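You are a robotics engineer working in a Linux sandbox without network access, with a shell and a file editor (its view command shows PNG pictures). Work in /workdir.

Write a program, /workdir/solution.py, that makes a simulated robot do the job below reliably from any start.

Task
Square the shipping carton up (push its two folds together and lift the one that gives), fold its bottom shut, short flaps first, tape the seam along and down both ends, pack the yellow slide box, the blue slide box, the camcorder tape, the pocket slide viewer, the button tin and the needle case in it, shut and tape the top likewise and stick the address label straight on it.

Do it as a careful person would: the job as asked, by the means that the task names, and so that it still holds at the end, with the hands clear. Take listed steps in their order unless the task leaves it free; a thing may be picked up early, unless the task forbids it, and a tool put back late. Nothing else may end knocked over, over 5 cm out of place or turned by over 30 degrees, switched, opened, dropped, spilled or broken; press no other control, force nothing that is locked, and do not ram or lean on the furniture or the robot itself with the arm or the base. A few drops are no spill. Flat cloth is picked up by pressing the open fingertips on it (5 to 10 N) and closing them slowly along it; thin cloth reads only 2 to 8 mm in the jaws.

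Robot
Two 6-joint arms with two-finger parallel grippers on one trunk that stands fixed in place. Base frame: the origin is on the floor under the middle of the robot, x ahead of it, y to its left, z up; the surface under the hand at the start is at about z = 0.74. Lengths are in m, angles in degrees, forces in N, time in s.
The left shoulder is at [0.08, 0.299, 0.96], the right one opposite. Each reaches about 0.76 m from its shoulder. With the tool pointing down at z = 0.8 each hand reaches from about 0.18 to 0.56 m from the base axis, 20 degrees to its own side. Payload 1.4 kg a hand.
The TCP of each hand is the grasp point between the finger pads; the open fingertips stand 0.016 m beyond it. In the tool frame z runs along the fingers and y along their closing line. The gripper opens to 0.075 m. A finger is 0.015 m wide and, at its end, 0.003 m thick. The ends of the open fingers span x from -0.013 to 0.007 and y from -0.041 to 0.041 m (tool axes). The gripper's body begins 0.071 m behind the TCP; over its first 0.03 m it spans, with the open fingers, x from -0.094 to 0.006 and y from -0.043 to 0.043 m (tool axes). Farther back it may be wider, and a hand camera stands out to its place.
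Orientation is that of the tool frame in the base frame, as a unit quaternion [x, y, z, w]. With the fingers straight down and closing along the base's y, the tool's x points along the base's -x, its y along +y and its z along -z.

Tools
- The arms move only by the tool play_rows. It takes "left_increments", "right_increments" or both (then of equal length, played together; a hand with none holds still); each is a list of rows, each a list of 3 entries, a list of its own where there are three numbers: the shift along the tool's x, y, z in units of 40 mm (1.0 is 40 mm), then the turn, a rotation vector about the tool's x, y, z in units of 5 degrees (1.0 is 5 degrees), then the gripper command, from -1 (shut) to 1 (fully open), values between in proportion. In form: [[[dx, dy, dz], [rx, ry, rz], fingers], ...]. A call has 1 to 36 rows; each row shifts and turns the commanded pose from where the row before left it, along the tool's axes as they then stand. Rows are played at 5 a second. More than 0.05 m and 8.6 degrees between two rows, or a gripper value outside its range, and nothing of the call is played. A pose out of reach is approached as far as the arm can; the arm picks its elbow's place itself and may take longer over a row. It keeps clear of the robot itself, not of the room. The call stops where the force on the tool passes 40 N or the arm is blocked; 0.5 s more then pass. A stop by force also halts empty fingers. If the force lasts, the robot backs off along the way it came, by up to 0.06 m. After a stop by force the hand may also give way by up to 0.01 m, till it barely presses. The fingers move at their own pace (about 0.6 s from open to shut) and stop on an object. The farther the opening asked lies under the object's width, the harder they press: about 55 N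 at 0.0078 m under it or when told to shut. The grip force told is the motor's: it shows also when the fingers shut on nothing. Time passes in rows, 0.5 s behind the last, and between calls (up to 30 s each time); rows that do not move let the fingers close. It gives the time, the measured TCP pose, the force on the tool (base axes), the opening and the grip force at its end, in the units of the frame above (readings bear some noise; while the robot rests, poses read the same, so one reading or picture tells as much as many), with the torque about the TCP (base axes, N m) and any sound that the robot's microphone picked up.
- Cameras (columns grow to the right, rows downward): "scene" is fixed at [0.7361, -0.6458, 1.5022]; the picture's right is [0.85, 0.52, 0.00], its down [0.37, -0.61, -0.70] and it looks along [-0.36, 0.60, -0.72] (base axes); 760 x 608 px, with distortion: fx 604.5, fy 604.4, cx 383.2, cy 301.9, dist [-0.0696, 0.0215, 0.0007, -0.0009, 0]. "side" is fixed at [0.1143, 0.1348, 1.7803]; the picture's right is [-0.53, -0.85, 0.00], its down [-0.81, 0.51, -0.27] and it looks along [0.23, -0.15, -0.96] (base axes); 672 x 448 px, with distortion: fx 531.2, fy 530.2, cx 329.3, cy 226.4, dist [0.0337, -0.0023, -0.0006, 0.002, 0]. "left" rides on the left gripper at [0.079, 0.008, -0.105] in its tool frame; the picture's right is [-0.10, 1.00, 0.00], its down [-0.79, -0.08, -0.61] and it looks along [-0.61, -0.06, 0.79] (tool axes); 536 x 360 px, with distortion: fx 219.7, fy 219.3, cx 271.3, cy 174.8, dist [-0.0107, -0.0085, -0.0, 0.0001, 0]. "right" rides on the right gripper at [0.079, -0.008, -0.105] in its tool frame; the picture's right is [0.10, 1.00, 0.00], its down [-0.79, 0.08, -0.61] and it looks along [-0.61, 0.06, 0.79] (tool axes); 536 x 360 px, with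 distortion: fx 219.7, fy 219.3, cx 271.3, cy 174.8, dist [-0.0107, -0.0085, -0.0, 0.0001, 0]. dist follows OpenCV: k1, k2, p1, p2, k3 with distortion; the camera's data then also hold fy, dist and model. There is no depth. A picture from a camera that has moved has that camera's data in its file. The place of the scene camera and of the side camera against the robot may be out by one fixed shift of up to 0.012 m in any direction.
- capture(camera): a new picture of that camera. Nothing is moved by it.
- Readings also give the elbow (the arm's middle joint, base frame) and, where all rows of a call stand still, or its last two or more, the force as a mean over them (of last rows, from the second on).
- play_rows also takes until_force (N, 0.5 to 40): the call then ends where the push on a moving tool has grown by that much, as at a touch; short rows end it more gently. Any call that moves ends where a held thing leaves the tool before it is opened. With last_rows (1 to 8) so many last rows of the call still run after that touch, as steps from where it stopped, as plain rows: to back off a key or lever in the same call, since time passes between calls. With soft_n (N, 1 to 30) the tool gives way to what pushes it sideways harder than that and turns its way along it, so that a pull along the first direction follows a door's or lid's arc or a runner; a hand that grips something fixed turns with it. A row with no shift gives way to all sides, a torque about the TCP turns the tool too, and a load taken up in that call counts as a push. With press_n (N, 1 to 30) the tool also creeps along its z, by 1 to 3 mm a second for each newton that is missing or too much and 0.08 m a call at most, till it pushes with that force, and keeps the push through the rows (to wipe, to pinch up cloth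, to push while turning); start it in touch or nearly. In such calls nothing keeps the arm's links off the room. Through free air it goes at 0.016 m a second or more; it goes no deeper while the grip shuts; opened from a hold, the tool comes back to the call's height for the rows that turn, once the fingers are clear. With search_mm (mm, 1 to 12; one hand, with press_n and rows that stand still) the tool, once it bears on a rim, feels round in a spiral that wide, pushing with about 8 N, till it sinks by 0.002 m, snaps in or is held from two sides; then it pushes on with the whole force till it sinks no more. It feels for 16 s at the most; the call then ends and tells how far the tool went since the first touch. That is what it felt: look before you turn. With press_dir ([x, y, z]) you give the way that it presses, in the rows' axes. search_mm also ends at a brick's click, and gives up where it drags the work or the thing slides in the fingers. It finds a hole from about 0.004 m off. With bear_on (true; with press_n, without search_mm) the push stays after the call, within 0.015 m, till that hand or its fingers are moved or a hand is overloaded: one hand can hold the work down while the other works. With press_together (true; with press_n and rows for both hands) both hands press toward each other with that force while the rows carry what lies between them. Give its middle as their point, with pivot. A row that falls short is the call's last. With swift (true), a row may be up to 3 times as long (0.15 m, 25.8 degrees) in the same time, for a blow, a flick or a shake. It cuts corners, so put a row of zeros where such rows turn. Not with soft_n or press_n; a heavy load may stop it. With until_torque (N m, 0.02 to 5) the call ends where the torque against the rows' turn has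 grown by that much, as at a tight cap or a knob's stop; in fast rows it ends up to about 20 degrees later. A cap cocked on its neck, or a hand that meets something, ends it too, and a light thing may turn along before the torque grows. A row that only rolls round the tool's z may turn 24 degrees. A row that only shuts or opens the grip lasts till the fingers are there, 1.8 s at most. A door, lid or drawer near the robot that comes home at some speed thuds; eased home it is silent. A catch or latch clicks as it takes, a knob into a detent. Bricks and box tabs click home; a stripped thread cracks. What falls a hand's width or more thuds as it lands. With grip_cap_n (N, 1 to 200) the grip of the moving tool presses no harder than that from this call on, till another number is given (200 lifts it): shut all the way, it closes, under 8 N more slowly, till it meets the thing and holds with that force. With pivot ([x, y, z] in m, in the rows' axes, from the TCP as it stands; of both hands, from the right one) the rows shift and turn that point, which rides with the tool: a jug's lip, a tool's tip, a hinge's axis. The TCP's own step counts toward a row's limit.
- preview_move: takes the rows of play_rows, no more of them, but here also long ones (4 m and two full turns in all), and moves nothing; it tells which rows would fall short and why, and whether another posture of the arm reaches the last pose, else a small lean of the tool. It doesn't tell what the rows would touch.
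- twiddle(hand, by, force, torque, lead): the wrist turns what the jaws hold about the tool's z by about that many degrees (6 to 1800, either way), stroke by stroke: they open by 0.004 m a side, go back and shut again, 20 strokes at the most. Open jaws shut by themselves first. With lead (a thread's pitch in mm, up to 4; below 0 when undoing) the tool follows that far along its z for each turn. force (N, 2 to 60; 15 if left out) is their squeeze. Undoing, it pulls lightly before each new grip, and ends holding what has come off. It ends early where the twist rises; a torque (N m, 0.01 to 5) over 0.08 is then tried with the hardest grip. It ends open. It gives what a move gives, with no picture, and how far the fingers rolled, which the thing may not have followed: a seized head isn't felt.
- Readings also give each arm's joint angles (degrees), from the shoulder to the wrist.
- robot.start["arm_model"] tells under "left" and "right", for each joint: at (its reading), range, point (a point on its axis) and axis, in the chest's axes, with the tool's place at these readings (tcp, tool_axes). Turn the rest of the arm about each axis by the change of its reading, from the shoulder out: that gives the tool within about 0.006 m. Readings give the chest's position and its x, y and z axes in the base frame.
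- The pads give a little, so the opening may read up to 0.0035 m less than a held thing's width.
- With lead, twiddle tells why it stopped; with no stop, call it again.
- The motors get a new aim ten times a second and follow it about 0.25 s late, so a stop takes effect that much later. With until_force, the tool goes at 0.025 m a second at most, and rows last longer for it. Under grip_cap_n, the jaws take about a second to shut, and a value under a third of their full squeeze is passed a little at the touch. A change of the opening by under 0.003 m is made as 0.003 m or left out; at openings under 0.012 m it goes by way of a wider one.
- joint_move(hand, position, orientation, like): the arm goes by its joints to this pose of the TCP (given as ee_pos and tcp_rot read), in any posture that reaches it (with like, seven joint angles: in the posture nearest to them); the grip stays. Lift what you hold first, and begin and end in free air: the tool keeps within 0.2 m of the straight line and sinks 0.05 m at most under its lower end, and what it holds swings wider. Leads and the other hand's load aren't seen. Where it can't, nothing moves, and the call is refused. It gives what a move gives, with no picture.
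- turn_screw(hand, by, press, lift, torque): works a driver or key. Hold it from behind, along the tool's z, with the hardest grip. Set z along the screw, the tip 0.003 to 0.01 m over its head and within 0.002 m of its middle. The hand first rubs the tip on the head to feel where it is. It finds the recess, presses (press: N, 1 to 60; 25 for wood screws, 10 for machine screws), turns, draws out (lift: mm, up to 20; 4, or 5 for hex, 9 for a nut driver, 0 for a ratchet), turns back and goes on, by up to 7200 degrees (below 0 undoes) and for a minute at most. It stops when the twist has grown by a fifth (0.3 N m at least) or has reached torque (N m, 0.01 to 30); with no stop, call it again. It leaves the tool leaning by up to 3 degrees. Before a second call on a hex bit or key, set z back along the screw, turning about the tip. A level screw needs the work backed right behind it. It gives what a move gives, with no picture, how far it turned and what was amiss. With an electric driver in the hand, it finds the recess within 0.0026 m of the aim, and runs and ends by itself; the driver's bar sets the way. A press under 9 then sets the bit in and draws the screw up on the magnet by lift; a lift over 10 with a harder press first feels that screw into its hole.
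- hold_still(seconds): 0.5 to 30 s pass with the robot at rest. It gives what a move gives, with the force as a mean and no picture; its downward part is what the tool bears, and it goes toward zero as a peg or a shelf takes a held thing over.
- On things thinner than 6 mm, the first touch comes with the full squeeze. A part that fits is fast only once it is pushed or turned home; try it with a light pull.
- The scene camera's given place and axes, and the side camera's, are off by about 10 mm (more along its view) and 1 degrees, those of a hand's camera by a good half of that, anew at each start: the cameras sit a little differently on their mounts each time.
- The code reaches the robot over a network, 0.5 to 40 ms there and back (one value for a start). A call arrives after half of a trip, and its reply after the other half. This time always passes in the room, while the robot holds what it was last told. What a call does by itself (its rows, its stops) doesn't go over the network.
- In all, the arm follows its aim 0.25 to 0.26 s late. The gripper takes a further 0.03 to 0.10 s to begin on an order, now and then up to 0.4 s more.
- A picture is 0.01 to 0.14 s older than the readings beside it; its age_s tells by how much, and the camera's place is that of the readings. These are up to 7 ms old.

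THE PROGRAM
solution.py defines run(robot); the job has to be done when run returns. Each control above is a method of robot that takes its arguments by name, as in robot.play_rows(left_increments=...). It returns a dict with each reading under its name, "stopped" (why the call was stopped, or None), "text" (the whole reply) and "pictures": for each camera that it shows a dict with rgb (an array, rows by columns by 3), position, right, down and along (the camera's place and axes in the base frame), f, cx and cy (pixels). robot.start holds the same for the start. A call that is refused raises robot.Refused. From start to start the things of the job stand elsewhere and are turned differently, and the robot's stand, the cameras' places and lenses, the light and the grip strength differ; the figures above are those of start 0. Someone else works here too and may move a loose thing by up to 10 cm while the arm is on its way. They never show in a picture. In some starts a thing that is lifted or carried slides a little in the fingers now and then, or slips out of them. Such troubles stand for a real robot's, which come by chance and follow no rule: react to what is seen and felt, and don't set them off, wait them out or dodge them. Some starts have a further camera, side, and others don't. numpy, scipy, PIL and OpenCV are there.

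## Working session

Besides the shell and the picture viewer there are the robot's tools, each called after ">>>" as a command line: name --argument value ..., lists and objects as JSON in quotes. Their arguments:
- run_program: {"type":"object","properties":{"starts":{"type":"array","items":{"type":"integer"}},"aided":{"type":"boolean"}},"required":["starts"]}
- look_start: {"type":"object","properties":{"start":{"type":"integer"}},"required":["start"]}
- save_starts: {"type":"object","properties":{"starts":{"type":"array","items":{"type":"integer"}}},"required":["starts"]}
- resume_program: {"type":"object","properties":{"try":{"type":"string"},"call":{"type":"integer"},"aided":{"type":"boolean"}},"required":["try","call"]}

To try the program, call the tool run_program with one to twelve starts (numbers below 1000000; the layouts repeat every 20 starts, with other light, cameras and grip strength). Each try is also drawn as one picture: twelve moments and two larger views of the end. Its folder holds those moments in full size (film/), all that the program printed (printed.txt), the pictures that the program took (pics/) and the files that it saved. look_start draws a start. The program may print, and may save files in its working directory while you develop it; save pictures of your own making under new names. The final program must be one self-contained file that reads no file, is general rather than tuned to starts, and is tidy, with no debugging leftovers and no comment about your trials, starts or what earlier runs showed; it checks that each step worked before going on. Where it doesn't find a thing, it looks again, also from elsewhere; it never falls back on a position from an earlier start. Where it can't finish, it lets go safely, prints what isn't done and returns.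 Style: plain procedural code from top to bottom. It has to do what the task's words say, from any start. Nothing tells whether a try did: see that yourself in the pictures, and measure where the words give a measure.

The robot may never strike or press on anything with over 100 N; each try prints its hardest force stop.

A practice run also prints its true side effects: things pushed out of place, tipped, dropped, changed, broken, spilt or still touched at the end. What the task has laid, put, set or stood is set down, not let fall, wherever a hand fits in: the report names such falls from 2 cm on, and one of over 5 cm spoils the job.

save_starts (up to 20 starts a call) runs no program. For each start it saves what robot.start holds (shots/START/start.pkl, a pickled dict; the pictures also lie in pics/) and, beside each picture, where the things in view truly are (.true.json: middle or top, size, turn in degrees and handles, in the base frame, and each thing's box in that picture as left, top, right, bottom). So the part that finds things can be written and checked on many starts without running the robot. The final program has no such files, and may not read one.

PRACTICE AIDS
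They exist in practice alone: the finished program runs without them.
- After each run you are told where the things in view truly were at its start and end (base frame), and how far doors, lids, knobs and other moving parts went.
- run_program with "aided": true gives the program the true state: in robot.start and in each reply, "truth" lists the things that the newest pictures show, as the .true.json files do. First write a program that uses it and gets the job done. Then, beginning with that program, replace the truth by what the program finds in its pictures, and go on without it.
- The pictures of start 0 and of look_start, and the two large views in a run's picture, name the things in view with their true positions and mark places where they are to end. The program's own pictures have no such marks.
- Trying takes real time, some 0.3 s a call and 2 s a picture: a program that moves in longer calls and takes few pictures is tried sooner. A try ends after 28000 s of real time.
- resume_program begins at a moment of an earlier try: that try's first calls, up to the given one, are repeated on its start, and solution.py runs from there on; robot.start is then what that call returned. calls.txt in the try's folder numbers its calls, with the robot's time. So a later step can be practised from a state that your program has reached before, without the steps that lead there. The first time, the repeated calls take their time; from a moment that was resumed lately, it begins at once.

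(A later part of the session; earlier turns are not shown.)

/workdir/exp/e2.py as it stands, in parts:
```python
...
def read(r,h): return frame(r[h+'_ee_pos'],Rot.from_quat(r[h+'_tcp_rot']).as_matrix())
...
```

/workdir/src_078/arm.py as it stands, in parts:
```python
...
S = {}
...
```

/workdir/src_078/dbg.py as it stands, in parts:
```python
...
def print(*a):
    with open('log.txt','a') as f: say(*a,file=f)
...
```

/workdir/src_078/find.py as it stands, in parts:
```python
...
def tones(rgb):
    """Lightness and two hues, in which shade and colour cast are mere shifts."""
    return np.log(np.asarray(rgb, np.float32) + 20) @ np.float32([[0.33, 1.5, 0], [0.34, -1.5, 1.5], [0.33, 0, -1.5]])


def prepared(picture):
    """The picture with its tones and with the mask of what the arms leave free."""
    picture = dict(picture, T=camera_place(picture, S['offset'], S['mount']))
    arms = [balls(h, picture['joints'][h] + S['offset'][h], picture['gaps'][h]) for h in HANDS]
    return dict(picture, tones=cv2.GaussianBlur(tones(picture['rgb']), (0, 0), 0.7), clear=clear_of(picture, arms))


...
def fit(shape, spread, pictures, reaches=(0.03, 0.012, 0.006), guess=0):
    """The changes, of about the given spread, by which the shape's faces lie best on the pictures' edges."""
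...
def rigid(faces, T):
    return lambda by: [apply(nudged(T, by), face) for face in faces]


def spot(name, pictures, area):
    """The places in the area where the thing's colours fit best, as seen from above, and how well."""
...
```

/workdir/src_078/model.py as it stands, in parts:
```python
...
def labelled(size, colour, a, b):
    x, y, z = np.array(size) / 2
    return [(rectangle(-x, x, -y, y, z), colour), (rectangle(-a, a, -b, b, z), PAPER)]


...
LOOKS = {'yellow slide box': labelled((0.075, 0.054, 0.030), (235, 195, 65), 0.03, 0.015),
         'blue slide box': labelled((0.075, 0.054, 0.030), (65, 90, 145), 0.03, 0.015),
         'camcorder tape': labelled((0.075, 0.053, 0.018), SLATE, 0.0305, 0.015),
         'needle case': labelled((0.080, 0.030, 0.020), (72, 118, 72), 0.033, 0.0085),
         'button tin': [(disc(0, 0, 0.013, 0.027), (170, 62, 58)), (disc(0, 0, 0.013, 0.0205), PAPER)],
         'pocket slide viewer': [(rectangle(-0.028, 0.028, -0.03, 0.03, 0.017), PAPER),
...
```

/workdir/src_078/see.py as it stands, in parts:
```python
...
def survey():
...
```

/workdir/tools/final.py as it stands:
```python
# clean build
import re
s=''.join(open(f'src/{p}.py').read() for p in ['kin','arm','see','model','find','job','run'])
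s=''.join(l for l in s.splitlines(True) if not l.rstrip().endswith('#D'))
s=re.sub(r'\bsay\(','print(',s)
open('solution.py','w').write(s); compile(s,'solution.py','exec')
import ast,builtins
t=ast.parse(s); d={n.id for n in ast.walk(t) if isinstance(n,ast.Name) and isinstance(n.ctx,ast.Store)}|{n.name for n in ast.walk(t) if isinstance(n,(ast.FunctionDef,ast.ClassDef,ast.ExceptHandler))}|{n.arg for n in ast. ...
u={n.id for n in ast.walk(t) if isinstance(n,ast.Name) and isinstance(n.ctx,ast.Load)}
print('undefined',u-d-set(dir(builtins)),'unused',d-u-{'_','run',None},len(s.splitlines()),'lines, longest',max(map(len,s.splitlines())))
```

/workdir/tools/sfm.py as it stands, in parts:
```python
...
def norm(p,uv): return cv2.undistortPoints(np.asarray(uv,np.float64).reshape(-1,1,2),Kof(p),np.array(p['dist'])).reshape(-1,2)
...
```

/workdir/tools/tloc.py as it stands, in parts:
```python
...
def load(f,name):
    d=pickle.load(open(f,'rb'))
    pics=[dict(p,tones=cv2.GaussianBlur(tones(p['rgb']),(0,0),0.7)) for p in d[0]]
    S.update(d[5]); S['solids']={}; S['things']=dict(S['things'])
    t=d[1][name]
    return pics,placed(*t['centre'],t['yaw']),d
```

```bash
cd /workdir && cat src/dbg.py src/aid.py && ls runs/078_start5406 | head -30 && ls tools
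```

```text
import pickle,base64,zlib,time
np.set_printoptions(precision=3,suppress=True,linewidth=200)
say=print; T0=time.time()
def print(*a):
    with open('log.txt','a') as f: say(*a,file=f)
class Counter:
    def __init__(s,robot,n): s.r=robot; s.n=n; s.start=robot.start; s.Refused=robot.Refused; s.truth={}
    def __getattr__(s,k):
        def f(**a):
            if s.n>1900 or time.time()-T0>4200: raise SystemExit('budget')
            out=getattr(s.r,k)(**a); s.n+=1
            if out.get('stopped'): print('  STOP',s.n,out['stopped'][:200])
            for line in out['text'].split('\n'):
                if any(w in line for w in ('sound','short','heard','note')): print('  TXT',s.n,line[:200])
            if k=='capture':
                for t in out.get('truth',[]): s.truth[t['name']]=t
            return out
        return f
def check(name):
    S['base']=BASE; S['nsnap']=NSNAP[0]
    pickle.dump(({k:v for k,v in S.items() if k!='robot'},S['robot'].n),open(f'ck_{name}.pkl','wb'))
    print('CHECK',name,S['robot'].n,'t',S['reply']['t'],'wall',round(time.time()-T0))
NSNAP=[0]
def snap(name,cams=('scene','side'),say=True):
    S['robot'].truth={}; out=[]
    for c in cams:
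        out.append(look(c))
    T=S['robot'].truth
    pickle.dump((out,T,{h:pose(h) for h in HANDS},{k:v for k,v in S['reply'].items() if k not in('pictures','truth')}),open(f'snap_{NSNAP[0]:03d}_{name}.pkl','wb'))
    if say:
        c=T.get('shipping carton',{})
        print(NSNAP[0],name,c.get('centre'),c.get('yaw'),c.get('tilt'),angles(T))
    S['robot'].truth={}
    NSNAP[0]+=1
    return T
def tell(*hands):
    for h in hands:
        P=pose(h); G=S['goal'][h]
        print('   ',h,P[:3,3],'err',((P[:3,3]-G[:3,3])*1000).round(1),rotvec(P[:3,:3]@G[:3,:3].T).round(1),'F',S['reply'][h+'_ft_force'],'w',width(h))
NAMES={}
def start(robot,todo):
    names='cal tube stood folded taped upright packed folded2 taped2 label home'.split(); NAMES.update(zip([t for t,_ in todo],names))
    st=start_state(robot); return todo[names.index(st)+1 if st else 0:names.index(LAST or 'home')+1]
def failed(e):
    import traceback; print('FAILED',e,[f.name for f in traceback.extract_tb(e.__traceback__)][1:]); note('failed','scene','left','right')
def start_state(robot):
    if STATE is None:
        begin(Counter(robot,0)); S['truth0']={t['name']:t for t in robot.start.get('truth',[])}
        return None
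    st,n,STAGE=min(pickle.loads(zlib.decompress(base64.b64decode(STATE))),key=lambda s:abs(s[0]['reply']['t']-robot.start['t'])/1000+sum(abs(np.subtract(s[0]['reply'][k],robot.start[k])).sum() for k in('left_ee_pos','right_ee_pos')))
    BASE[:]=st.get('base',np.eye(4)); NSNAP[0]=st.get('nsnap',0)
    begin(robot); S.update(st); S['robot']=Counter(robot,n)
    S.setdefault('push',{h:np.zeros(3) for h in HANDS})
    S.setdefault('load',{h:(np.zeros(3),np.zeros(3)) for h in HANDS})
    return STAGE
def force(h,at=None):
    at=S['contact'][h] if at is None else at
    q=joints_for(h,reading(S['reply'],h)); T,P,A=chain(h,q+S['offset'][h])
    tau=np.radians(joints_for(h,S['command'][h])-q-give(h,q,*S['load'][h]))*STIFFNESS
    J=np.cross(A,apply(T,at)-P); w=1/(np.radians(FRICTION)*STIFFNESS)
    return np.linalg.lstsq(J*w[:,None],tau*w,rcond=None)[0].round(1)
def tf(*hands):
    print('     ',*[f"{h[0]} {apply(pose(h),S['contact'][h])} e{((apply(pose(h),S['contact'][h])-apply(S['goal'][h],S['contact'][h]))*1000).round().astype(int)} f{force(h)}" for h in hands])
def part(T,n):
    t=T.get('shipping carton '+n); return None if t is None else np.array(t['centre'])
def parts(T):
    print('     ',' '.join(''.join(w[0] for w in n.split()[2:])+str(t['centre']) for n,t in T.items() if 'now' in t))
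def model_parts(th,flap):
    c,s=np.cos(np.radians(th)),np.sin(np.radians(th)); out={}
    walls={'front':(vec(-.075*c,-.075*s,0),Y,.048),'back':(vec(.075*c,.075*s,0),-Y,.048),'right':(vec(.11,0,0),vec(-s,c,0),.044),'left':(vec(-.11,0,0),vec(s,-c,0),.044)}
    for n,(p,inw,h) in walls.items():
        out[n+' wall']=p
        for e,sg in(('bottom',1),('top',-1)):
            a=np.radians(flap.get(f'{n} {e} flap',0)); out[f'{n} {e} flap']=p+sg*Z*(h+.0375*np.cos(a))+inw*.0375*np.sin(a)
    return out
def true_carton(T,guess,th=90):
    obs={n[16:]:np.array(t['centre']) for n,t in T.items() if n.startswith('shipping carton ') and 'now' in t}
    if 'shipping carton' in T: obs['front wall']=np.array(T['shipping carton']['centre'])
    fl={n[16:]:t['now'] for n,t in T.items() if 'now' in t}
    th=fl.get('left wall',fl.get('right wall',180-fl.get('back wall',180-th))); M=model_parts(th,fl)
    def un(x): return frame(guess[:3,3]+x[:3],turn(x[3:],57.3)@guess[:3,:3])
    r=least_squares(lambda x:np.r_[np.ravel([apply(un(x),M[n])-p for n,p in obs.items()]),x*1e-3],np.zeros(6)); C=un(r.x)
    ('    carton',C[:3,3],'x',C[:3,0],'z',C[:3,2],'head %.1f th %.0f res %.4f'%(np.degrees(np.arctan2(C[1,0],C[0,0])),th,abs(r.fun).max()))
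    return C,th
def note(name,*cams):
    if cams: snap(name,cams)
    else: print(name)
    print('     ',*[f"{h[0]} {apply(pose(h),S['contact'][h])} e{((apply(pose(h),S['contact'][h])-apply(S['goal'][h],S['contact'][h]))*1000).round().astype(int)} f{force(h).round().astype(int)} w{width(h)*1000:.1f}" for h in HANDS])
def mark(name): check(name+'%d'%S['turned'])
def rolled(step):
    C=S['carton']; print('   roll',np.round(step,3),(apply(inverse(C)@pose('right'),S['contact']['right'])*1000).round(),(C[:3,:3].T@force('right')).round(1))
def keep(name,pics,faces):
    T=dict(S['robot'].truth); S['robot'].truth={}
    if len(pics)<7:
        pickle.dump(([{k:v for k,v in p.items() if k!='tones'} for p in pics],T,{h:pose(h) for h in HANDS},{k:v for k,v in S['reply'].items() if k not in('pictures','truth')},faces,{k:S.get(k) for k in('carton','skew','turned','wood','gun hold','things')}),open(f'snap_{NSNAP[0]:03d}_{name.split()[-1]}.pkl','wb'))
    NSNAP[0]+=1; return T
def saw(name,pics,G,*scores):
    T=keep(name,pics,[apply(G,f) for f in ([f for f,_ in LOOKS[name]] if name in LOOKS else flat_faces())]) if len(pics)<7 else S['robot'].truth
    t=T.get({'tape gun':'red tape gun','flat':'shipping carton'}.get(name,name))
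    print(NSNAP[0]-1,name,G[:3,3],'%.0f'%heading(G),np.round(scores,2),*(('vs truth',((G[:3,3]-t['centre'])*1000).round(),round((heading(G)-t['yaw']+45)%90-45),'tilt',t['tilt']) if t else ()))
def angles(T): return ' '.join(''.join(w[0] for w in n.split()[2:])+'=%d'%t['now'] for n,t in sorted(T.items()) if 'now' in t and abs(t['now'])>1)
def seen_carton(pics,C0,by,upper,support):
    C=S['carton']; T=keep('carton',pics,[apply(shifted(C,0,0,by[2]),f) for f in carton_faces(S['skew'],upper+by[5:],90*S['turned'])]); F=frame([0,0,0],turn(X,180*S['turned'])); tr=''
    if sum('now' in t for t in T.values())>2:
        mid=C@frame((turn(Z,S['skew'])@Y-Y)*WIDE); B=true_carton(T,mid@F,90+S['skew'])[0]@F
        tr='vs truth %s %.1f tilt %.0f'%(((mid-B)[:3,3]*1000).round(),heading(C)-heading(B),np.linalg.norm(rotvec(B[:3,:3]@C[:3,:3].T)[:2]))
    print(NSNAP[0]-1,'carton',C[:3,3],'%.1f'%heading(C),'by',(by[:3]*1000).round(),'%.1f'%by[3],'th %.0f'%(90+S['skew']),(upper+by[5:]).round(),'s%.2f'%support,tr,angles(T))
def seen_gun(pics,G,by,support):
    saw('tape gun',pics,G,support); print('    slid',(by[:3]*1000).round(),by[3:].round(1))
def seen_flat(pics,faces,by,support):
    T=keep('flat',pics,faces); print(NSNAP[0]-1,'flat by',(by[:3]*1000).round(),by[3:].round(1),'s%.2f'%support,T.get('shipping carton',{}).get('centre'),angles(T))
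calls.txt
ck_blue1.pkl
ck_button1.pkl
ck_cal.pkl
ck_camcorder1.pkl
ck_clear0.pkl
ck_folded.pkl
ck_folded2.pkl
ck_gun0.pkl
ck_gun1.pkl
ck_home.pkl
ck_label.pkl
ck_needle1.pkl
ck_open0.pkl
ck_packed.pkl
ck_pocket1.pkl
ck_shorts0.pkl
ck_shorts1.pkl
ck_started0.pkl
ck_started1.pkl
ck_stood.pkl
ck_taped.pkl
ck_taped0.pkl
ck_taped1.pkl
ck_taped2.pkl
ck_tube.pkl
ck_upright.pkl
ck_yellow1.pkl
film
film.png
body.py
dry.py
final.py
fit1.py
fit2.py
fit3.py
fit4.py
fit5.py
guard.py
guard2.py
lay.py
lg.sh
lib.py
mk.py
mont.py
mv.py
rep.py
sfm.py
sv.py
tloc.py
trk.py
```

```bash
cd /workdir && cat tools/tloc.py; ls runs/078_start5406 | grep snap | head -30; grep -n "slide box\|camcorder" runs/078_start5406/log.txt | head -20; nproc
```

```text
import sys,time
args=sys.argv[1:]; sys.argv=['']
exec(open('/workdir/tools/lib.py').read())
saw=lambda *a:None
def cases(pat):
    for d in sorted(glob.glob(f'/workdir/runs/{pat}')):
        if not os.path.exists(d+'/log.txt'): continue
        for line in open(d+'/log.txt'):
            m=re.match(r'(\d+) ('+'|'.join(GOODS)+r') \[.*vs truth',line)
            if m:
                f=glob.glob(f'{d}/snap_{int(m[1]):03d}_{m[2].split()[-1]}.pkl')
                if f: yield f[0],m[2]
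def load(f,name):
    d=pickle.load(open(f,'rb'))
    pics=[dict(p,tones=cv2.GaussianBlur(tones(p['rgb']),(0,0),0.7)) for p in d[0]]
    S.update(d[5]); S['solids']={}; S['things']=dict(S['things'])
    t=d[1][name]
    return pics,placed(*t['centre'],t['yaw']),d
snap_000_flat.pkl
snap_001_viewer.pkl
snap_002_tin.pkl
snap_003_box.pkl
snap_004_box.pkl
snap_005_tape.pkl
snap_006_case.pkl
snap_007_box.pkl
snap_008_pick.pkl
snap_009_viewer.pkl
snap_010_tin.pkl
snap_011_box.pkl
snap_012_box.pkl
snap_013_tape.pkl
snap_014_case.pkl
snap_015_flat.pkl
snap_016_pin.pkl
snap_017_lifted.pkl
snap_018_flat.pkl
snap_019_beside.pkl
snap_020_over.pkl
snap_021_carton.pkl
snap_022_carton.pkl
snap_023_viewer.pkl
snap_024_tin.pkl
snap_025_box.pkl
snap_026_box.pkl
snap_027_tape.pkl
snap_028_case.pkl
snap_029_carton.pkl
3:0 yellow slide box [0.415 0.265 0.765] -121 [0.82 0.85] vs truth [-10.   1.   1.] 0 tilt 0
4:0 blue slide box [0.324 0.29  0.754] -0 [0.65 0.78] vs truth [-201. -131.   -8.] 0 tilt 17
5:0 camcorder tape [0.53  0.422 0.762] 86 [0.66 0.67] vs truth [197. 133.   4.] -4 tilt 0
15:3 yellow slide box [0.416 0.264 0.763] 58 [0.73 0.82]
16:4 blue slide box [0.321 0.292 0.76 ] 177 [0.61 0.64]
17:5 camcorder tape [0.53  0.422 0.759] 89 [0.69 0.68]
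19:7 yellow slide box [0.417 0.265 0.762] 58 [0.85 0.75] vs truth [-8.  1. -2.] -1 tilt 0
24:11 yellow slide box [0.446 0.318 0.763] -121 [0.82 0.81]
25:12 blue slide box [0.321 0.292 0.761] 0 [0.62 0.6 ]
26:13 camcorder tape [0.529 0.423 0.757] 90 [0.68 0.67]
53:25 yellow slide box [0.446 0.318 0.763] 59 [0.82 0.82]
54:26 blue slide box [0.321 0.292 0.76 ] -1 [0.63 0.63]
55:27 camcorder tape [0.53  0.424 0.757] -90 [0.69 0.66]
198:67 yellow slide box [0.446 0.318 0.762] -120 [0.82 0.83]
199:68 blue slide box [0.324 0.29  0.753] -180 [0.63 0.73]
200:69 camcorder tape [0.53  0.422 0.759] -89 [0.68 0.7 ]
236:91 yellow slide box [0.447 0.318 0.763] 58 [0.85 0.79] vs truth [-8. -0. -1.] -1 tilt 0
243:95 blue slide box [0.32  0.29  0.757] 177 [0.54 0.61] vs truth [-207. -131.   -5.] -3 tilt 16
250:99 camcorder tape [0.522 0.423 0.758] 90 [0.74 0.64] vs truth [214. 512.  -8.] -35 tilt 0
256:CHECK camcorder1 640 t 744.5 wall 1274
2
```

```bash
cd /workdir && cat > /tmp/bt.py <<'EOF'
import re
exec(open('/workdir/tools/tloc.py').read())
rows=[]
blues=[(65,90,145),(55,88,160),(45,85,175)]
for d in sorted(glob.glob('/workdir/runs/07[458]_*')):
    try:
        st,n=pickle.load(open(d+'/ck_cal.pkl','rb'))
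    except Exception as e: continue
    f=glob.glob(d+'/snap_004_box.pkl')
    if not f: continue
    D=pickle.load(open(f[0],'rb'))
    pics=[dict(p,tones=cv2.GaussianBlur(tones(p['rgb']),(0,0),0.7)) for p in D[0]]
    S.update(st); S['solids']={}
    sv=[prepared(p) for p in pickle.load(open(d+'/survey.pkl','rb')) if p['name']=='left'] if 0 else []
    tr=st['truth0']
    if 'blue slide box' not in tr or 'camcorder tape' not in tr:
        T=D[5]['things']; P={k:T[k][:3,3] for k in('blue slide box','camcorder tape')}
    else: P={k:np.array(tr[k]['centre']) for k in('blue slide box','camcorder tape')}
    out=[]
    def best(name,at):
        x,y=P[at][:2]; r=(0,0,0)
        for T,score in spot(name,pics,(x-.1,x+.1,y-.1,y+.1))[:30]:
            if np.linalg.norm(T[:2,3]-P[at][:2])>.04: continue
            by,sup=fit(rigid([f for f,_ in LOOKS[name]],T),(0.004,0.004,0.002,6),pics,(0.012,0.006))
            r=max(r,(score+sup,score,sup))
            if score<r[1]-.08: break
        return r
    s=d[-9:]
    for b in blues:
        LOOKS['blue slide box']=labelled((0.075,0.054,0.030),b,0.03,0.015)
        a,c=best('blue slide box','blue slide box'),best('blue slide box','camcorder tape')
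        s+=' | %.2f(%.2f) %.2f(%.2f)'%(a[0],a[1],c[0],c[1])
    a,c=best('camcorder tape','camcorder tape'),best('camcorder tape','blue slide box')
    s+=' || %.2f(%.2f) %.2f(%.2f)'%(a[0],a[1],c[0],c[1])
    print(s,flush=True)
EOF
timeout 560 python3 /tmp/bt.py
```

```text
start1819 | 1.42(0.78) 1.26(0.62) | 1.40(0.77) 1.20(0.57) | 1.38(0.74) 1.15(0.51) || 1.50(0.73) 1.37(0.67)
start2000 | 1.55(0.80) 1.32(0.62) | 1.52(0.77) 1.26(0.56) | 1.48(0.73) 1.20(0.51) || 1.50(0.79) 1.40(0.67)
start2101 | 1.73(0.90) 1.31(0.64) | 1.72(0.88) 1.26(0.59) | 1.69(0.86) 1.21(0.54) || 1.47(0.73) 1.58(0.74)
start2205 | 1.67(0.85) 1.30(0.62) | 1.65(0.84) 1.25(0.58) | 1.62(0.81) 1.20(0.53) || 1.50(0.70) 1.52(0.69)
start2308 | 1.44(0.80) 1.29(0.57) | 1.43(0.79) 1.24(0.53) | 1.41(0.78) 1.20(0.48) || 1.60(0.79) 1.31(0.64)
start2410 | 1.71(0.90) 1.17(0.51) | 1.70(0.89) 1.13(0.47) | 1.67(0.86) 1.09(0.43) || 1.52(0.78) 1.54(0.73)
start2512 | 1.66(0.82) 1.43(0.64) | 1.64(0.81) 1.37(0.59) | 1.62(0.79) 1.31(0.53) || 1.49(0.68) 1.47(0.65)
start2614 | 1.64(0.85) 1.28(0.61) | 1.63(0.84) 1.23(0.55) | 1.60(0.81) 1.17(0.49) || 1.53(0.77) 1.46(0.68)
start2716 | 1.65(0.85) 1.32(0.64) | 1.64(0.83) 1.26(0.58) | 1.61(0.80) 1.21(0.53) || 1.54(0.75) 1.52(0.69)
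start2817 | 1.72(0.89) 1.32(0.60) | 1.70(0.87) 1.27(0.55) | 1.67(0.84) 1.22(0.50) || 1.52(0.73) 1.49(0.70)
start2918 | 1.63(0.84) 1.36(0.58) | 1.62(0.82) 1.32(0.54) | 1.59(0.80) 1.28(0.50) || 1.60(0.78) 1.40(0.64)
start3002 | 1.72(0.88) 1.36(0.59) | 1.70(0.85) 1.31(0.54) | 1.66(0.82) 1.25(0.49) || 1.49(0.69) 1.54(0.71)
start2000 | 1.55(0.80) 1.33(0.62) | 1.52(0.77) 1.27(0.56) | 1.49(0.73) 1.22(0.51) || 1.53(0.79) 1.45(0.67)
start2308 | 1.44(0.81) 1.29(0.57) | 1.44(0.80) 1.24(0.53) | 1.42(0.78) 1.20(0.49) || 1.60(0.79) 1.29(0.64)
start2512 | 1.66(0.82) 1.45(0.64) | 1.65(0.81) 1.39(0.59) | 1.63(0.79) 1.34(0.53) || 1.48(0.68) 1.48(0.65)
start2716 | 1.62(0.84) 1.36(0.64) | 1.61(0.82) 1.30(0.58) | 1.58(0.79) 1.24(0.53) || 1.52(0.75) 1.49(0.69)
start2817 | 1.68(0.89) 1.32(0.60) | 1.67(0.87) 1.27(0.55) | 1.64(0.85) 1.22(0.49) || 1.53(0.74) 1.35(0.70)
start2918 | 1.64(0.82) 1.37(0.57) | 1.63(0.81) 1.34(0.53) | 1.61(0.79) 1.30(0.49) || 1.61(0.76) 1.42(0.64)
start3002 | 1.67(0.88) 1.20(0.60) | 1.65(0.85) 1.15(0.54) | 1.61(0.81) 1.09(0.49) || 1.44(0.69) 1.51(0.70)
start3103 | 1.66(0.86) 1.13(0.60) | 1.63(0.83) 1.07(0.54) | 1.59(0.78) 1.02(0.49) || 1.56(0.79) 1.48(0.70)
start3204 | 1.63(0.85) 1.26(0.63) | 1.61(0.83) 1.20(0.58) | 1.58(0.80) 1.15(0.53) || 1.59(0.80) 1.45(0.69)
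start3306 | 1.45(0.78) 1.32(0.65) | 1.44(0.76) 1.26(0.60) | 1.41(0.73) 1.21(0.55) || 1.45(0.71) 1.35(0.66)
start3407 | 1.46(0.83) 1.40(0.66) | 1.43(0.81) 1.34(0.60) | 1.40(0.78) 1.28(0.54) || 1.50(0.75) 1.40(0.71)
start3509 | 1.70(0.87) 1.24(0.63) | 1.68(0.85) 1.19(0.57) | 1.67(0.82) 1.13(0.52) || 1.56(0.77) 1.54(0.69)
start4008 | 1.48(0.81) 1.28(0.55) | 1.47(0.80) 1.24(0.51) | 1.44(0.77) 1.20(0.47) || 1.55(0.75) 1.34(0.66)
start4313 | 1.59(0.86) 1.33(0.61) | 1.57(0.84) 1.27(0.55) | 1.54(0.81) 1.22(0.50) || 1.64(0.85) 1.41(0.69)
start5201 | 1.71(0.89) 1.21(0.61) | 1.69(0.87) 1.15(0.56) | 1.66(0.84) 1.10(0.50) || 1.54(0.76) 1.55(0.72)
start5303 | 1.58(0.85) 1.26(0.65) | 1.54(0.81) 1.20(0.59) | 1.50(0.77) 1.15(0.53) || 1.57(0.78) 1.44(0.70)
start5406 | 1.41(0.77) 1.23(0.62) | 1.38(0.75) 1.18(0.56) | 1.35(0.71) 1.12(0.51) || 1.55(0.76) 1.34(0.69)
start5502 | 1.70(0.88) 1.26(0.61) | 1.67(0.85) 1.21(0.56) | 1.64(0.82) 1.15(0.50) || 1.49(0.72) 1.54(0.72)
start5604 | 1.10(0.63) 1.32(0.65) | 1.08(0.61) 1.26(0.59) | 1.05(0.58) 1.21(0.54) || 1.54(0.83) 1.22(0.60)
start5709 | 1.67(0.84) 1.29(0.64) | 1.65(0.83) 1.23(0.59) | 1.62(0.79) 1.18(0.53) || 1.53(0.75) 1.39(0.69)
start5816 | 1.65(0.87) 1.41(0.65) | 1.63(0.85) 1.35(0.59) | 1.60(0.82) 1.30(0.54) || 1.52(0.71) 1.48(0.69)
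start5917 | 1.67(0.87) 1.32(0.64) | 1.65(0.85) 1.27(0.58) | 1.62(0.81) 1.22(0.53) || 1.52(0.76) 1.46(0.70)
start6018 | 1.65(0.83) 1.34(0.57) | 1.63(0.81) 1.29(0.52) | 1.60(0.78) 1.25(0.48) || 1.58(0.78) 1.48(0.67)
start6108 | 1.50(0.80) 1.19(0.54) | 1.49(0.79) 1.14(0.50) | 1.46(0.77) 1.10(0.46) || 1.52(0.74) 1.34(0.66)
```

```bash
cd /workdir && sed -i 's/(65, 90, 145), 0.03, 0.015/(55, 88, 160), 0.03, 0.015/' src/model.py && grep -n "blue slide box': lab" src/model.py && python3 tools/final.py && wc -l solution.py && python3 -m pyflakes solution.py 2>/dev/null; grep -n "#D\|pickle\|open(\|truth" solution.py; python3 -c "import solution; print('ok')"; rm -rf src_079; cp -r src src_079; cp solution.py src_079/solution_clean.py; md5sum solution.py; df -h /workdir | tail -1
```

```text
88:         'blue slide box': labelled((0.075, 0.054, 0.030), (55, 88, 160), 0.03, 0.015),
undefined set() unused set() 1939 lines, longest 120
1939 solution.py
ok
31fb6f48047d1a9ae5eb3bf8cb0b9e04  solution.py
/dev/vda        252G   30G   52G  37% /
```

>>> run_program --starts '[7008,7113,7210,7300,7402,7503,7604,7705,7806,7907,8009,8112]'

```text
start 7008: the program ran to its end; ended at 1120 s after 881 calls; force stops 0; side effects: none; picture: runs/079_start7008/film.png
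truly, at the start (base frame, m): shipping carton middle [0.314, -0.102, 0.751], turned -91.0 degrees; yellow slide box middle [0.517, 0.117, 0.764], turned -166.0 degrees; shipping carton inside top [0.272, -0.101, 0.827], turned -91.0 degrees; blue slide box middle [0.434, 0.268, 0.761], turned -17.0 degrees; camcorder tape middle [0.327, 0.241, 0.758], turned 96.0 degrees; pocket slide viewer middle [0.238, 0.084, 0.766], turned -91.0 degrees; button tin middle [0.254, 0.169, 0.762], turned 1.0 degrees; needle case middle [0.334, 0.078, 0.759], turned 13.0 degrees; address label middle [0.409, -0.604, 0.824], turned -91.0 degrees; shipping carton back wall middle [0.311, -0.252, 0.76], turned to 178.0 degrees (shut 90.0, open 0.0); shipping carton back top flap middle [0.398, -0.254, 0.76], turned to 0.0 degrees (shut 90.0, open 0.0); packing board middle [0.342, -0.208, 0.744], turned -91.0 degrees; shipping carton right wall middle [0.311, -0.287, 0.753], turned to 2.0 degrees (shut 90.0, open 0.0); shipping carton right top flap middle [0.393, -0.289, 0.753], turned to -0.0 degrees (shut 90.0, open 0.0); shipping carton back bottom flap middle [0.225, -0.25, 0.76], turned to 0.0 degrees (shut 90.0, open 0.0); shipping carton right bottom flap middle [0.228, -0.286, 0.753], turned to -0.0 degrees (shut 90.0, open 0.0)
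truly, at the end (base frame, m): shipping carton middle [0.505, -0.063, 0.799], turned -56.0 degrees; yellow slide box middle [0.473, -0.082, 0.769], turned 123.0 degrees; shipping carton inside top [0.441, -0.105, 0.757], turned -56.0 degrees; blue slide box middle [0.411, -0.122, 0.769], turned -59.0 degrees; camcorder tape middle [0.458, -0.094, 0.793], turned 123.0 degrees; pocket slide viewer middle [0.514, -0.136, 0.773], turned -56.0 degrees; button tin middle [0.456, -0.182, 0.769], turned 62.0 degrees; needle case middle [0.411, -0.123, 0.794], turned -57.0 degrees; address label middle [0.433, -0.099, 0.849], turned 35.0 degrees; shipping carton back top flap middle [0.411, -0.13, 0.847], turned to 90.2 degrees (shut 90.0, open 0.0); shipping carton back wall middle [0.379, -0.151, 0.799], turned to 91.5 degrees (shut 90.0, open 0.0); shipping carton right top flap middle [0.482, -0.169, 0.843], turned to 89.9 degrees (shut 90.0, open 0.0); red tape gun middle [0.351, -0.459, 0.778], turned 3.0 degrees; packing board middle [0.342, -0.208, 0.744], turned -91.0 degrees; shipping carton left top flap middle [0.402, -0.045, 0.843], turned to 89.9 degrees (shut 90.0, open 0.0); shipping carton front top flap middle [0.473, -0.084, 0.847], turned to 90.1 degrees (shut 90.0, open 0.0)
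truly, parts that move: shipping carton back wall turns from 90 (shut) to 0 (open) degrees: 178 at the start, 45 to 178 on the way, 91.5 at the end; shipping carton back top flap turns from 90 (shut) to 0 (open) degrees: 0 at the start, -4.3 to 90.3 on the way, 90.2 at the end; shipping carton right wall turns from 90 (shut) to 0 (open) degrees: 2 at the start, 2 to 135 on the way, 88.5 at the end; shipping carton right top flap turns from 90 (shut) to 0 (open) degrees: -0 at the start, -2.5 to 109.4 on the way, 89.9 at the end; shipping carton back bottom flap turns from 90 (shut) to 0 (open) degrees: 0 at the start, -7.9 to 90 on the way, 90 at the end; shipping carton right bottom flap turns from 90 (shut) to 0 (open) degrees: -0 at the start, -0 to 104.5 on the way, 89.7 at the end; shipping carton left top flap turns from 90 (shut) to 0 (open) degrees: 0 at the start, 0 to 116.2 on the way, 89.9 at the end; shipping carton front top flap turns from 90 (shut) to 0 (open) degrees: 0 at the start, -7.1 to 90.1 on the way, 90.1 at the end

start 7113: the program ran to its end; ended at 1145 s after 922 calls; force stops 0; side effects: none; picture: runs/079_start7113/film.png
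truly, at the start (base frame, m): shipping carton middle [0.306, 0.021, 0.751], turned -89.0 degrees; yellow slide box middle [0.526, 0.175, 0.762], turned -172.0 degrees; shipping carton inside top [0.264, 0.021, 0.827], turned -89.0 degrees; blue slide box middle [0.524, 0.275, 0.762], turned -27.0 degrees; camcorder tape middle [0.263, 0.179, 0.758], turned -16.0 degrees; pocket slide viewer middle [0.246, 0.38, 0.766], turned 45.0 degrees; button tin middle [0.307, 0.279, 0.762], turned -76.0 degrees; needle case middle [0.344, 0.36, 0.759], turned 149.0 degrees; address label middle [0.416, -0.478, 0.824], turned -89.0 degrees; shipping carton left wall middle [0.305, 0.056, 0.757], turned to 2.0 degrees (shut 90.0, open 0.0); shipping carton front bottom flap middle [0.219, 0.02, 0.751], turned to 0.0 degrees (shut 90.0, open 0.0); shipping carton left bottom flap middle [0.223, 0.056, 0.757], turned to 0.0 degrees (shut 90.0, open 0.0); shipping carton back wall middle [0.307, -0.129, 0.76], turned to 178.0 degrees (shut 90.0, open 0.0); shipping carton back bottom flap middle [0.221, -0.13, 0.76], turned to 0.0 degrees (shut 90.0, open 0.0); packing board middle [0.337, -0.083, 0.744], turned -89.0 degrees; shipping carton left top flap middle [0.388, 0.057, 0.757], turned to 0.0 degrees (shut 90.0, open 0.0)
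truly, at the end (base frame, m): shipping carton middle [0.493, -0.058, 0.799], turned -54.0 degrees; yellow slide box middle [0.469, -0.078, 0.769], turned 128.0 degrees; blue slide box middle [0.402, -0.131, 0.769], turned -54.0 degrees; camcorder tape middle [0.445, -0.086, 0.793], turned -54.0 degrees; pocket slide viewer middle [0.507, -0.135, 0.773], turned 38.0 degrees; button tin middle [0.444, -0.182, 0.769], turned -90.0 degrees; needle case middle [0.402, -0.119, 0.794], turned 125.0 degrees; address label middle [0.43, -0.104, 0.849], turned 37.0 degrees; shipping carton back top flap middle [0.403, -0.13, 0.847], turned to 90.1 degrees (shut 90.0, open 0.0); red tape gun middle [0.352, -0.335, 0.778], turned 5.0 degrees; shipping carton back wall middle [0.372, -0.153, 0.799], turned to 92.5 degrees (shut 90.0, open 0.0); shipping carton right top flap middle [0.474, -0.166, 0.843], turned to 89.8 degrees (shut 90.0, open 0.0); shipping carton left top flap middle [0.39, -0.045, 0.843], turned to 89.8 degrees (shut 90.0, open 0.0); shipping carton front top flap middle [0.462, -0.08, 0.847], turned to 90.0 degrees (shut 90.0, open 0.0); shipping carton right wall middle [0.497, -0.196, 0.799], turned to 87.5 degrees (shut 90.0, open 0.0); label feeder middle [0.442, -0.477, 0.786], turned -90.0 degrees
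truly, parts that move: shipping carton left wall turns from 90 (shut) to 0 (open) degrees: 2 at the start, 2 to 135 on the way, 87.5 at the end; shipping carton front bottom flap turns from 90 (shut) to 0 (open) degrees: 0 at the start, -4.4 to 90.3 on the way, 90 at the end; shipping carton left bottom flap turns from 90 (shut) to 0 (open) degrees: 0 at the start, 0 to 95.2 on the way, 89.7 at the end; shipping carton back wall turns from 90 (shut) to 0 (open) degrees: 178 at the start, 45 to 178 on the way, 92.5 at the end; shipping carton back bottom flap turns from 90 (shut) to 0 (open) degrees: 0 at the start, -2.9 to 90.3 on the way, 90 at the end; shipping carton left top flap turns from 90 (shut) to 0 (open) degrees: 0 at the start, 0 to 111.7 on the way, 89.8 at the end; shipping carton right bottom flap turns from 90 (shut) to 0 (open) degrees: -0 at the start, -0 to 97.9 on the way, 89.8 at the end; shipping carton right wall turns from 90 (shut) to 0 (open) degrees: 2 at the start, 2 to 135 on the way, 87.5 at the end

start 7210: the program ran to its end; ended at 1151 s after 919 calls; force stops 0; side effects: none; picture: runs/079_start7210/film.png
truly, at the start (base frame, m): shipping carton middle [0.308, 0.083, 0.751], turned -89.0 degrees; yellow slide box middle [0.495, -0.021, 0.764], turned -62.0 degrees; shipping carton inside top [0.266, 0.083, 0.827], turned -89.0 degrees; blue slide box middle [0.485, 0.115, 0.764], turned -86.0 degrees; camcorder tape middle [0.235, 0.454, 0.755], turned 84.0 degrees; pocket slide viewer middle [0.224, 0.267, 0.766], turned -89.0 degrees; button tin middle [0.223, 0.355, 0.762], turned -89.0 degrees; needle case middle [0.33, 0.381, 0.759], turned 10.0 degrees; address label middle [0.422, -0.415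, 0.824], turned -89.0 degrees; red tape gun middle [0.353, -0.274, 0.778], turned 6.0 degrees; label feeder middle [0.448, -0.414, 0.786], turned -89.0 degrees; shipping carton left top flap middle [0.389, 0.12, 0.757], turned to 0.0 degrees (shut 90.0, open 0.0); shipping carton left wall middle [0.307, 0.119, 0.757], turned to 2.0 degrees (shut 90.0, open 0.0); shipping carton left bottom flap middle [0.225, 0.117, 0.757], turned to 0.0 degrees (shut 90.0, open 0.0); shipping carton front top flap middle [0.394, 0.085, 0.751], turned to 0.0 degrees (shut 90.0, open 0.0); shipping carton right wall middle [0.311, -0.102, 0.753], turned to 2.0 degrees (shut 90.0, open 0.0)
truly, at the end (base frame, m): shipping carton middle [0.441, 0.012, 0.799], turned -62.0 degrees; yellow slide box middle [0.402, -0.002, 0.769], turned -59.0 degrees; shipping carton inside top [0.374, -0.024, 0.757], turned -62.0 degrees; blue slide box middle [0.342, -0.038, 0.769], turned 119.0 degrees; camcorder tape middle [0.392, -0.013, 0.793], turned -62.0 degrees; pocket slide viewer middle [0.441, -0.062, 0.773], turned -63.0 degrees; button tin middle [0.38, -0.106, 0.769], turned 105.0 degrees; needle case middle [0.342, -0.039, 0.794], turned -62.0 degrees; address label middle [0.369, -0.021, 0.849], turned 29.0 degrees; red tape gun middle [0.36, -0.274, 0.778], turned 6.0 degrees; shipping carton left top flap middle [0.34, 0.04, 0.843], turned to 89.8 degrees (shut 90.0, open 0.0); shipping carton right top flap middle [0.409, -0.09, 0.843], turned to 89.8 degrees (shut 90.0, open 0.0); shipping carton left wall middle [0.321, 0.073, 0.799], turned to 88.9 degrees (shut 90.0, open 0.0); shipping carton back top flap middle [0.341, -0.045, 0.847], turned to 90.1 degrees (shut 90.0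, open 0.0); label feeder middle [0.448, -0.414, 0.786], turned -89.0 degrees; shipping carton back wall middle [0.307, -0.063, 0.799], turned to 91.1 degrees (shut 90.0, open 0.0)
truly, parts that move: shipping carton left top flap turns from 90 (shut) to 0 (open) degrees: 0 at the start, 0 to 105.3 on the way, 89.8 at the end; shipping carton left wall turns from 90 (shut) to 0 (open) degrees: 2 at the start, 2 to 135 on the way, 88.9 at the end; shipping carton left bottom flap turns from 90 (shut) to 0 (open) degrees: 0 at the start, 0 to 113.2 on the way, 89.7 at the end; shipping carton front top flap turns from 90 (shut) to 0 (open) degrees: 0 at the start, -1.7 to 90 on the way, 90 at the end; shipping carton right wall turns from 90 (shut) to 0 (open) degrees: 2 at the start, 2 to 135 on the way, 88.9 at the end; shipping carton right bottom flap turns from 90 (shut) to 0 (open) degrees: -0 at the start, -0 to 107.6 on the way, 89.7 at the end; shipping carton front bottom flap turns from 90 (shut) to 0 (open) degrees: 0 at the start, -5.3 to 90.3 on the way, 90 at the end; shipping carton back top flap turns from 90 (shut) to 0 (open) degrees: 0 at the start, -5.2 to 90.3 on the way, 90.1 at the end

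start 7300: the program ran to its end; ended at 1174 s after 948 calls; force stops 0; side effects: none; picture: runs/079_start7300/film.png
truly, at the start (base frame, m): shipping carton middle [0.31, 0.005, 0.751], turned -90.0 degrees; yellow slide box middle [0.485, 0.156, 0.764], turned 136.0 degrees; shipping carton inside top [0.268, 0.005, 0.827], turned -90.0 degrees; blue slide box middle [0.543, 0.26, 0.761], turned -159.0 degrees; camcorder tape middle [0.376, 0.163, 0.758], turned -99.0 degrees; pocket slide viewer middle [0.294, 0.358, 0.766], turned 151.0 degrees; button tin middle [0.283, 0.17, 0.762], turned 133.0 degrees; needle case middle [0.335, 0.275, 0.759], turned 0.0 degrees; address label middle [0.415, -0.495, 0.824], turned -90.0 degrees; shipping carton back bottom flap middle [0.224, -0.145, 0.76], turned to 0.0 degrees (shut 90.0, open 0.0); shipping carton back wall middle [0.31, -0.145, 0.76], turned to 178.0 degrees (shut 90.0, open 0.0); packing board middle [0.34, -0.1, 0.744], turned -90.0 degrees; shipping carton front bottom flap middle [0.224, 0.005, 0.751], turned to 0.0 degrees (shut 90.0, open 0.0); shipping carton left wall middle [0.31, 0.04, 0.757], turned to 2.0 degrees (shut 90.0, open 0.0); shipping carton left bottom flap middle [0.228, 0.04, 0.757], turned to 0.0 degrees (shut 90.0, open 0.0); shipping carton back top flap middle [0.396, -0.145, 0.76], turned to 0.0 degrees (shut 90.0, open 0.0)
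truly, at the end (base frame, m): shipping carton middle [0.512, -0.044, 0.799], turned -53.0 degrees; yellow slide box middle [0.483, -0.067, 0.769], turned 127.0 degrees; shipping carton inside top [0.45, -0.09, 0.757], turned -53.0 degrees; blue slide box middle [0.418, -0.108, 0.769], turned 127.0 degrees; camcorder tape middle [0.461, -0.069, 0.793], turned -50.0 degrees; pocket slide viewer middle [0.523, -0.123, 0.773], turned 38.0 degrees; button tin middle [0.464, -0.165, 0.769], turned 81.0 degrees; needle case middle [0.422, -0.108, 0.794], turned -51.0 degrees; address label middle [0.443, -0.098, 0.849], turned 38.0 degrees; red tape gun middle [0.356, -0.353, 0.778], turned 5.0 degrees; shipping carton back top flap middle [0.42, -0.114, 0.847], turned to 90.2 degrees (shut 90.0, open 0.0); shipping carton back wall middle [0.389, -0.137, 0.799], turned to 90.3 degrees (shut 90.0, open 0.0); shipping carton right top flap middle [0.495, -0.149, 0.843], turned to 89.9 degrees (shut 90.0, open 0.0); shipping carton left top flap middle [0.406, -0.032, 0.843], turned to 89.9 degrees (shut 90.0, open 0.0); shipping carton front top flap middle [0.481, -0.067, 0.847], turned to 89.8 degrees (shut 90.0, open 0.0); shipping carton right wall middle [0.518, -0.18, 0.799], turned to 89.7 degrees (shut 90.0, open 0.0)
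truly, parts that move: shipping carton back bottom flap turns from 90 (shut) to 0 (open) degrees: 0 at the start, -2.5 to 90.3 on the way, 90 at the end; shipping carton back wall turns from 90 (shut) to 0 (open) degrees: 178 at the start, 45 to 178 on the way, 90.3 at the end; shipping carton front bottom flap turns from 90 (shut) to 0 (open) degrees: 0 at the start, -5.4 to 90.3 on the way, 90 at the end; shipping carton left wall turns from 90 (shut) to 0 (open) degrees: 2 at the start, 2 to 135 on the way, 89.7 at the end; shipping carton left bottom flap turns from 90 (shut) to 0 (open) degrees: 0 at the start, 0 to 109.7 on the way, 89.7 at the end; shipping carton back top flap turns from 90 (shut) to 0 (open) degrees: 0 at the start, -5 to 90.3 on the way, 90.2 at the end; shipping carton left top flap turns from 90 (shut) to 0 (open) degrees: 0 at the start, 0 to 113.3 on the way, 89.9 at the end; shipping carton front top flap turns from 90 (shut) to 0 (open) degrees: 0 at the start, -1.7 to 89.8 on the way, 89.8 at the end

start 7402: the program ran to its end; ended at 1172 s after 937 calls; force stops 0; side effects: none; picture: runs/079_start7402/film.png
truly, at the start (base frame, m): shipping carton middle [0.31, 0.105, 0.751], turned -90.0 degrees; yellow slide box middle [0.478, 0.163, 0.764], turned -1.0 degrees; shipping carton inside top [0.268, 0.105, 0.827], turned -90.0 degrees; blue slide box middle [0.504, 0.316, 0.764], turned -44.0 degrees; camcorder tape middle [0.379, 0.292, 0.758], turned -166.0 degrees; pocket slide viewer middle [0.23, 0.29, 0.766], turned -90.0 degrees; button tin middle [0.23, 0.378, 0.762], turned -90.0 degrees; needle case middle [0.336, 0.426, 0.759], turned -154.0 degrees; address label middle [0.415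, -0.395, 0.824], turned -90.0 degrees; shipping carton back wall middle [0.31, -0.045, 0.76], turned to 178.0 degrees (shut 90.0, open 0.0); shipping carton back bottom flap middle [0.224, -0.045, 0.76], turned to 0.0 degrees (shut 90.0, open 0.0); shipping carton front bottom flap middle [0.224, 0.105, 0.751], turned to 0.0 degrees (shut 90.0, open 0.0); packing board middle [0.34, 0.0, 0.744], turned -90.0 degrees; shipping carton left wall middle [0.31, 0.14, 0.757], turned to 2.0 degrees (shut 90.0, open 0.0); shipping carton left bottom flap middle [0.228, 0.14, 0.757], turned to 0.0 degrees (shut 90.0, open 0.0); shipping carton right wall middle [0.31, -0.08, 0.753], turned to 2.0 degrees (shut 90.0, open 0.0)
truly, at the end (base frame, m): shipping carton middle [0.455, 0.035, 0.799], turned -46.0 degrees; yellow slide box middle [0.435, 0.014, 0.769], turned -46.0 degrees; shipping carton inside top [0.4, -0.019, 0.757], turned -46.0 degrees; blue slide box middle [0.371, -0.041, 0.769], turned -49.0 degrees; camcorder tape middle [0.411, 0.004, 0.793], turned 133.0 degrees; pocket slide viewer middle [0.473, -0.043, 0.773], turned -46.0 degrees; button tin middle [0.419, -0.1, 0.769], turned 104.0 degrees; needle case middle [0.374, -0.04, 0.794], turned 135.0 degrees; address label middle [0.391, -0.018, 0.849], turned 46.0 degrees; red tape gun middle [0.348, -0.256, 0.778], turned 4.0 degrees; label feeder middle [0.441, -0.395, 0.786], turned -90.0 degrees; shipping carton left top flap middle [0.349, 0.034, 0.843], turned to 90.0 degrees (shut 90.0, open 0.0); shipping carton back top flap middle [0.372, -0.045, 0.847], turned to 90.3 degrees (shut 90.0, open 0.0); shipping carton left wall middle [0.322, 0.062, 0.799], turned to 90.0 degrees (shut 90.0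, open 0.0); shipping carton back wall middle [0.344, -0.072, 0.799], turned to 90.0 degrees (shut 90.0, open 0.0); shipping carton right top flap middle [0.451, -0.072, 0.843], turned to 90.0 degrees (shut 90.0, open 0.0)
truly, parts that move: shipping carton back wall turns from 90 (shut) to 0 (open) degrees: 178 at the start, 45 to 178 on the way, 90 at the end; shipping carton back bottom flap turns from 90 (shut) to 0 (open) degrees: 0 at the start, -9.9 to 90.1 on the way, 90 at the end; shipping carton front bottom flap turns from 90 (shut) to 0 (open) degrees: 0 at the start, -4 to 90.3 on the way, 90 at the end; shipping carton left wall turns from 90 (shut) to 0 (open) degrees: 2 at the start, 2 to 135 on the way, 90 at the end; shipping carton left bottom flap turns from 90 (shut) to 0 (open) degrees: 0 at the start, 0 to 106.3 on the way, 89.7 at the end; shipping carton right wall turns from 90 (shut) to 0 (open) degrees: 2 at the start, 2 to 135 on the way, 90 at the end; shipping carton left top flap turns from 90 (shut) to 0 (open) degrees: 0 at the start, 0 to 116.2 on the way, 90 at the end; shipping carton front top flap turns from 90 (shut) to 0 (open) degrees: 0 at the start, -1.7 to 90.3 on the way, 90.3 at the end

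start 7503: the program ran to its end; ended at 1146 s after 912 calls; force stops 0; side effects: none; picture: runs/079_start7503/film.png
truly, at the start (base frame, m): shipping carton middle [0.309, 0.099, 0.751], turned -89.0 degrees; yellow slide box middle [0.529, 0.388, 0.761], turned -80.0 degrees; shipping carton inside top [0.267, 0.099, 0.827], turned -89.0 degrees; blue slide box middle [0.446, 0.261, 0.764], turned -26.0 degrees; camcorder tape middle [0.331, 0.285, 0.758], turned 1.0 degrees; pocket slide viewer middle [0.245, 0.268, 0.766], turned 86.0 degrees; button tin middle [0.224, 0.371, 0.762], turned -89.0 degrees; needle case middle [0.319, 0.432, 0.759], turned 115.0 degrees; address label middle [0.423, -0.399, 0.824], turned -89.0 degrees; shipping carton back wall middle [0.312, -0.051, 0.76], turned to 178.0 degrees (shut 90.0, open 0.0); shipping carton back bottom flap middle [0.225, -0.052, 0.76], turned to 0.0 degrees (shut 90.0, open 0.0); packing board middle [0.341, -0.005, 0.744], turned -89.0 degrees; shipping carton front bottom flap middle [0.223, 0.098, 0.751], turned to 0.0 degrees (shut 90.0, open 0.0); shipping carton back top flap middle [0.398, -0.049, 0.76], turned to 0.0 degrees (shut 90.0, open 0.0); shipping carton left wall middle [0.308, 0.134, 0.757], turned to 2.0 degrees (shut 90.0, open 0.0); shipping carton left bottom flap middle [0.226, 0.133, 0.757], turned to 0.0 degrees (shut 90.0, open 0.0)
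truly, at the end (base frame, m): shipping carton middle [0.473, 0.038, 0.799], turned -58.0 degrees; yellow slide box middle [0.446, 0.017, 0.769], turned 123.0 degrees; blue slide box middle [0.381, -0.024, 0.771], turned -62.0 degrees; camcorder tape middle [0.42, 0.017, 0.793], turned -61.0 degrees; pocket slide viewer middle [0.477, -0.047, 0.773], turned 38.0 degrees; button tin middle [0.416, -0.088, 0.769], turned 108.0 degrees; needle case middle [0.375, -0.017, 0.796], turned 123.0 degrees; address label middle [0.408, -0.005, 0.849], turned 32.0 degrees; red tape gun middle [0.361, -0.257, 0.778], turned 5.0 degrees; shipping carton left top flap middle [0.372, 0.058, 0.843], turned to 89.8 degrees (shut 90.0, open 0.0); label feeder middle [0.449, -0.398, 0.786], turned -89.0 degrees; shipping carton left wall middle [0.351, 0.09, 0.799], turned to 87.6 degrees (shut 90.0, open 0.0); shipping carton right top flap middle [0.447, -0.068, 0.843], turned to 89.8 degrees (shut 90.0, open 0.0); shipping carton back top flap middle [0.379, -0.028, 0.847], turned to 90.1 degrees (shut 90.0, open 0.0); shipping carton back wall middle [0.346, -0.048, 0.799], turned to 92.4 degrees (shut 90.0, open 0.0); shipping carton front top flap middle [0.441, 0.018, 0.847], turned to 89.9 degrees (shut 90.0, open 0.0)
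truly, parts that move: shipping carton back wall turns from 90 (shut) to 0 (open) degrees: 178 at the start, 45 to 178 on the way, 92.4 at the end; shipping carton back bottom flap turns from 90 (shut) to 0 (open) degrees: 0 at the start, -3.2 to 90 on the way, 90 at the end; shipping carton front bottom flap turns from 90 (shut) to 0 (open) degrees: 0 at the start, -4.5 to 90.3 on the way, 90 at the end; shipping carton back top flap turns from 90 (shut) to 0 (open) degrees: 0 at the start, -4.2 to 90.3 on the way, 90.1 at the end; shipping carton left wall turns from 90 (shut) to 0 (open) degrees: 2 at the start, 2 to 135 on the way, 87.6 at the end; shipping carton left bottom flap turns from 90 (shut) to 0 (open) degrees: 0 at the start, 0 to 113.1 on the way, 89.7 at the end; shipping carton left top flap turns from 90 (shut) to 0 (open) degrees: 0 at the start, 0 to 106 on the way, 89.8 at the end; shipping carton front top flap turns from 90 (shut) to 0 (open) degrees: 0 at the start, -7.1 to 89.9 on the way, 89.9 at the end

start 7604: the program ran to its end; ended at 1148 s after 911 calls; force stops 0; side effects: none; picture: runs/079_start7604/film.png
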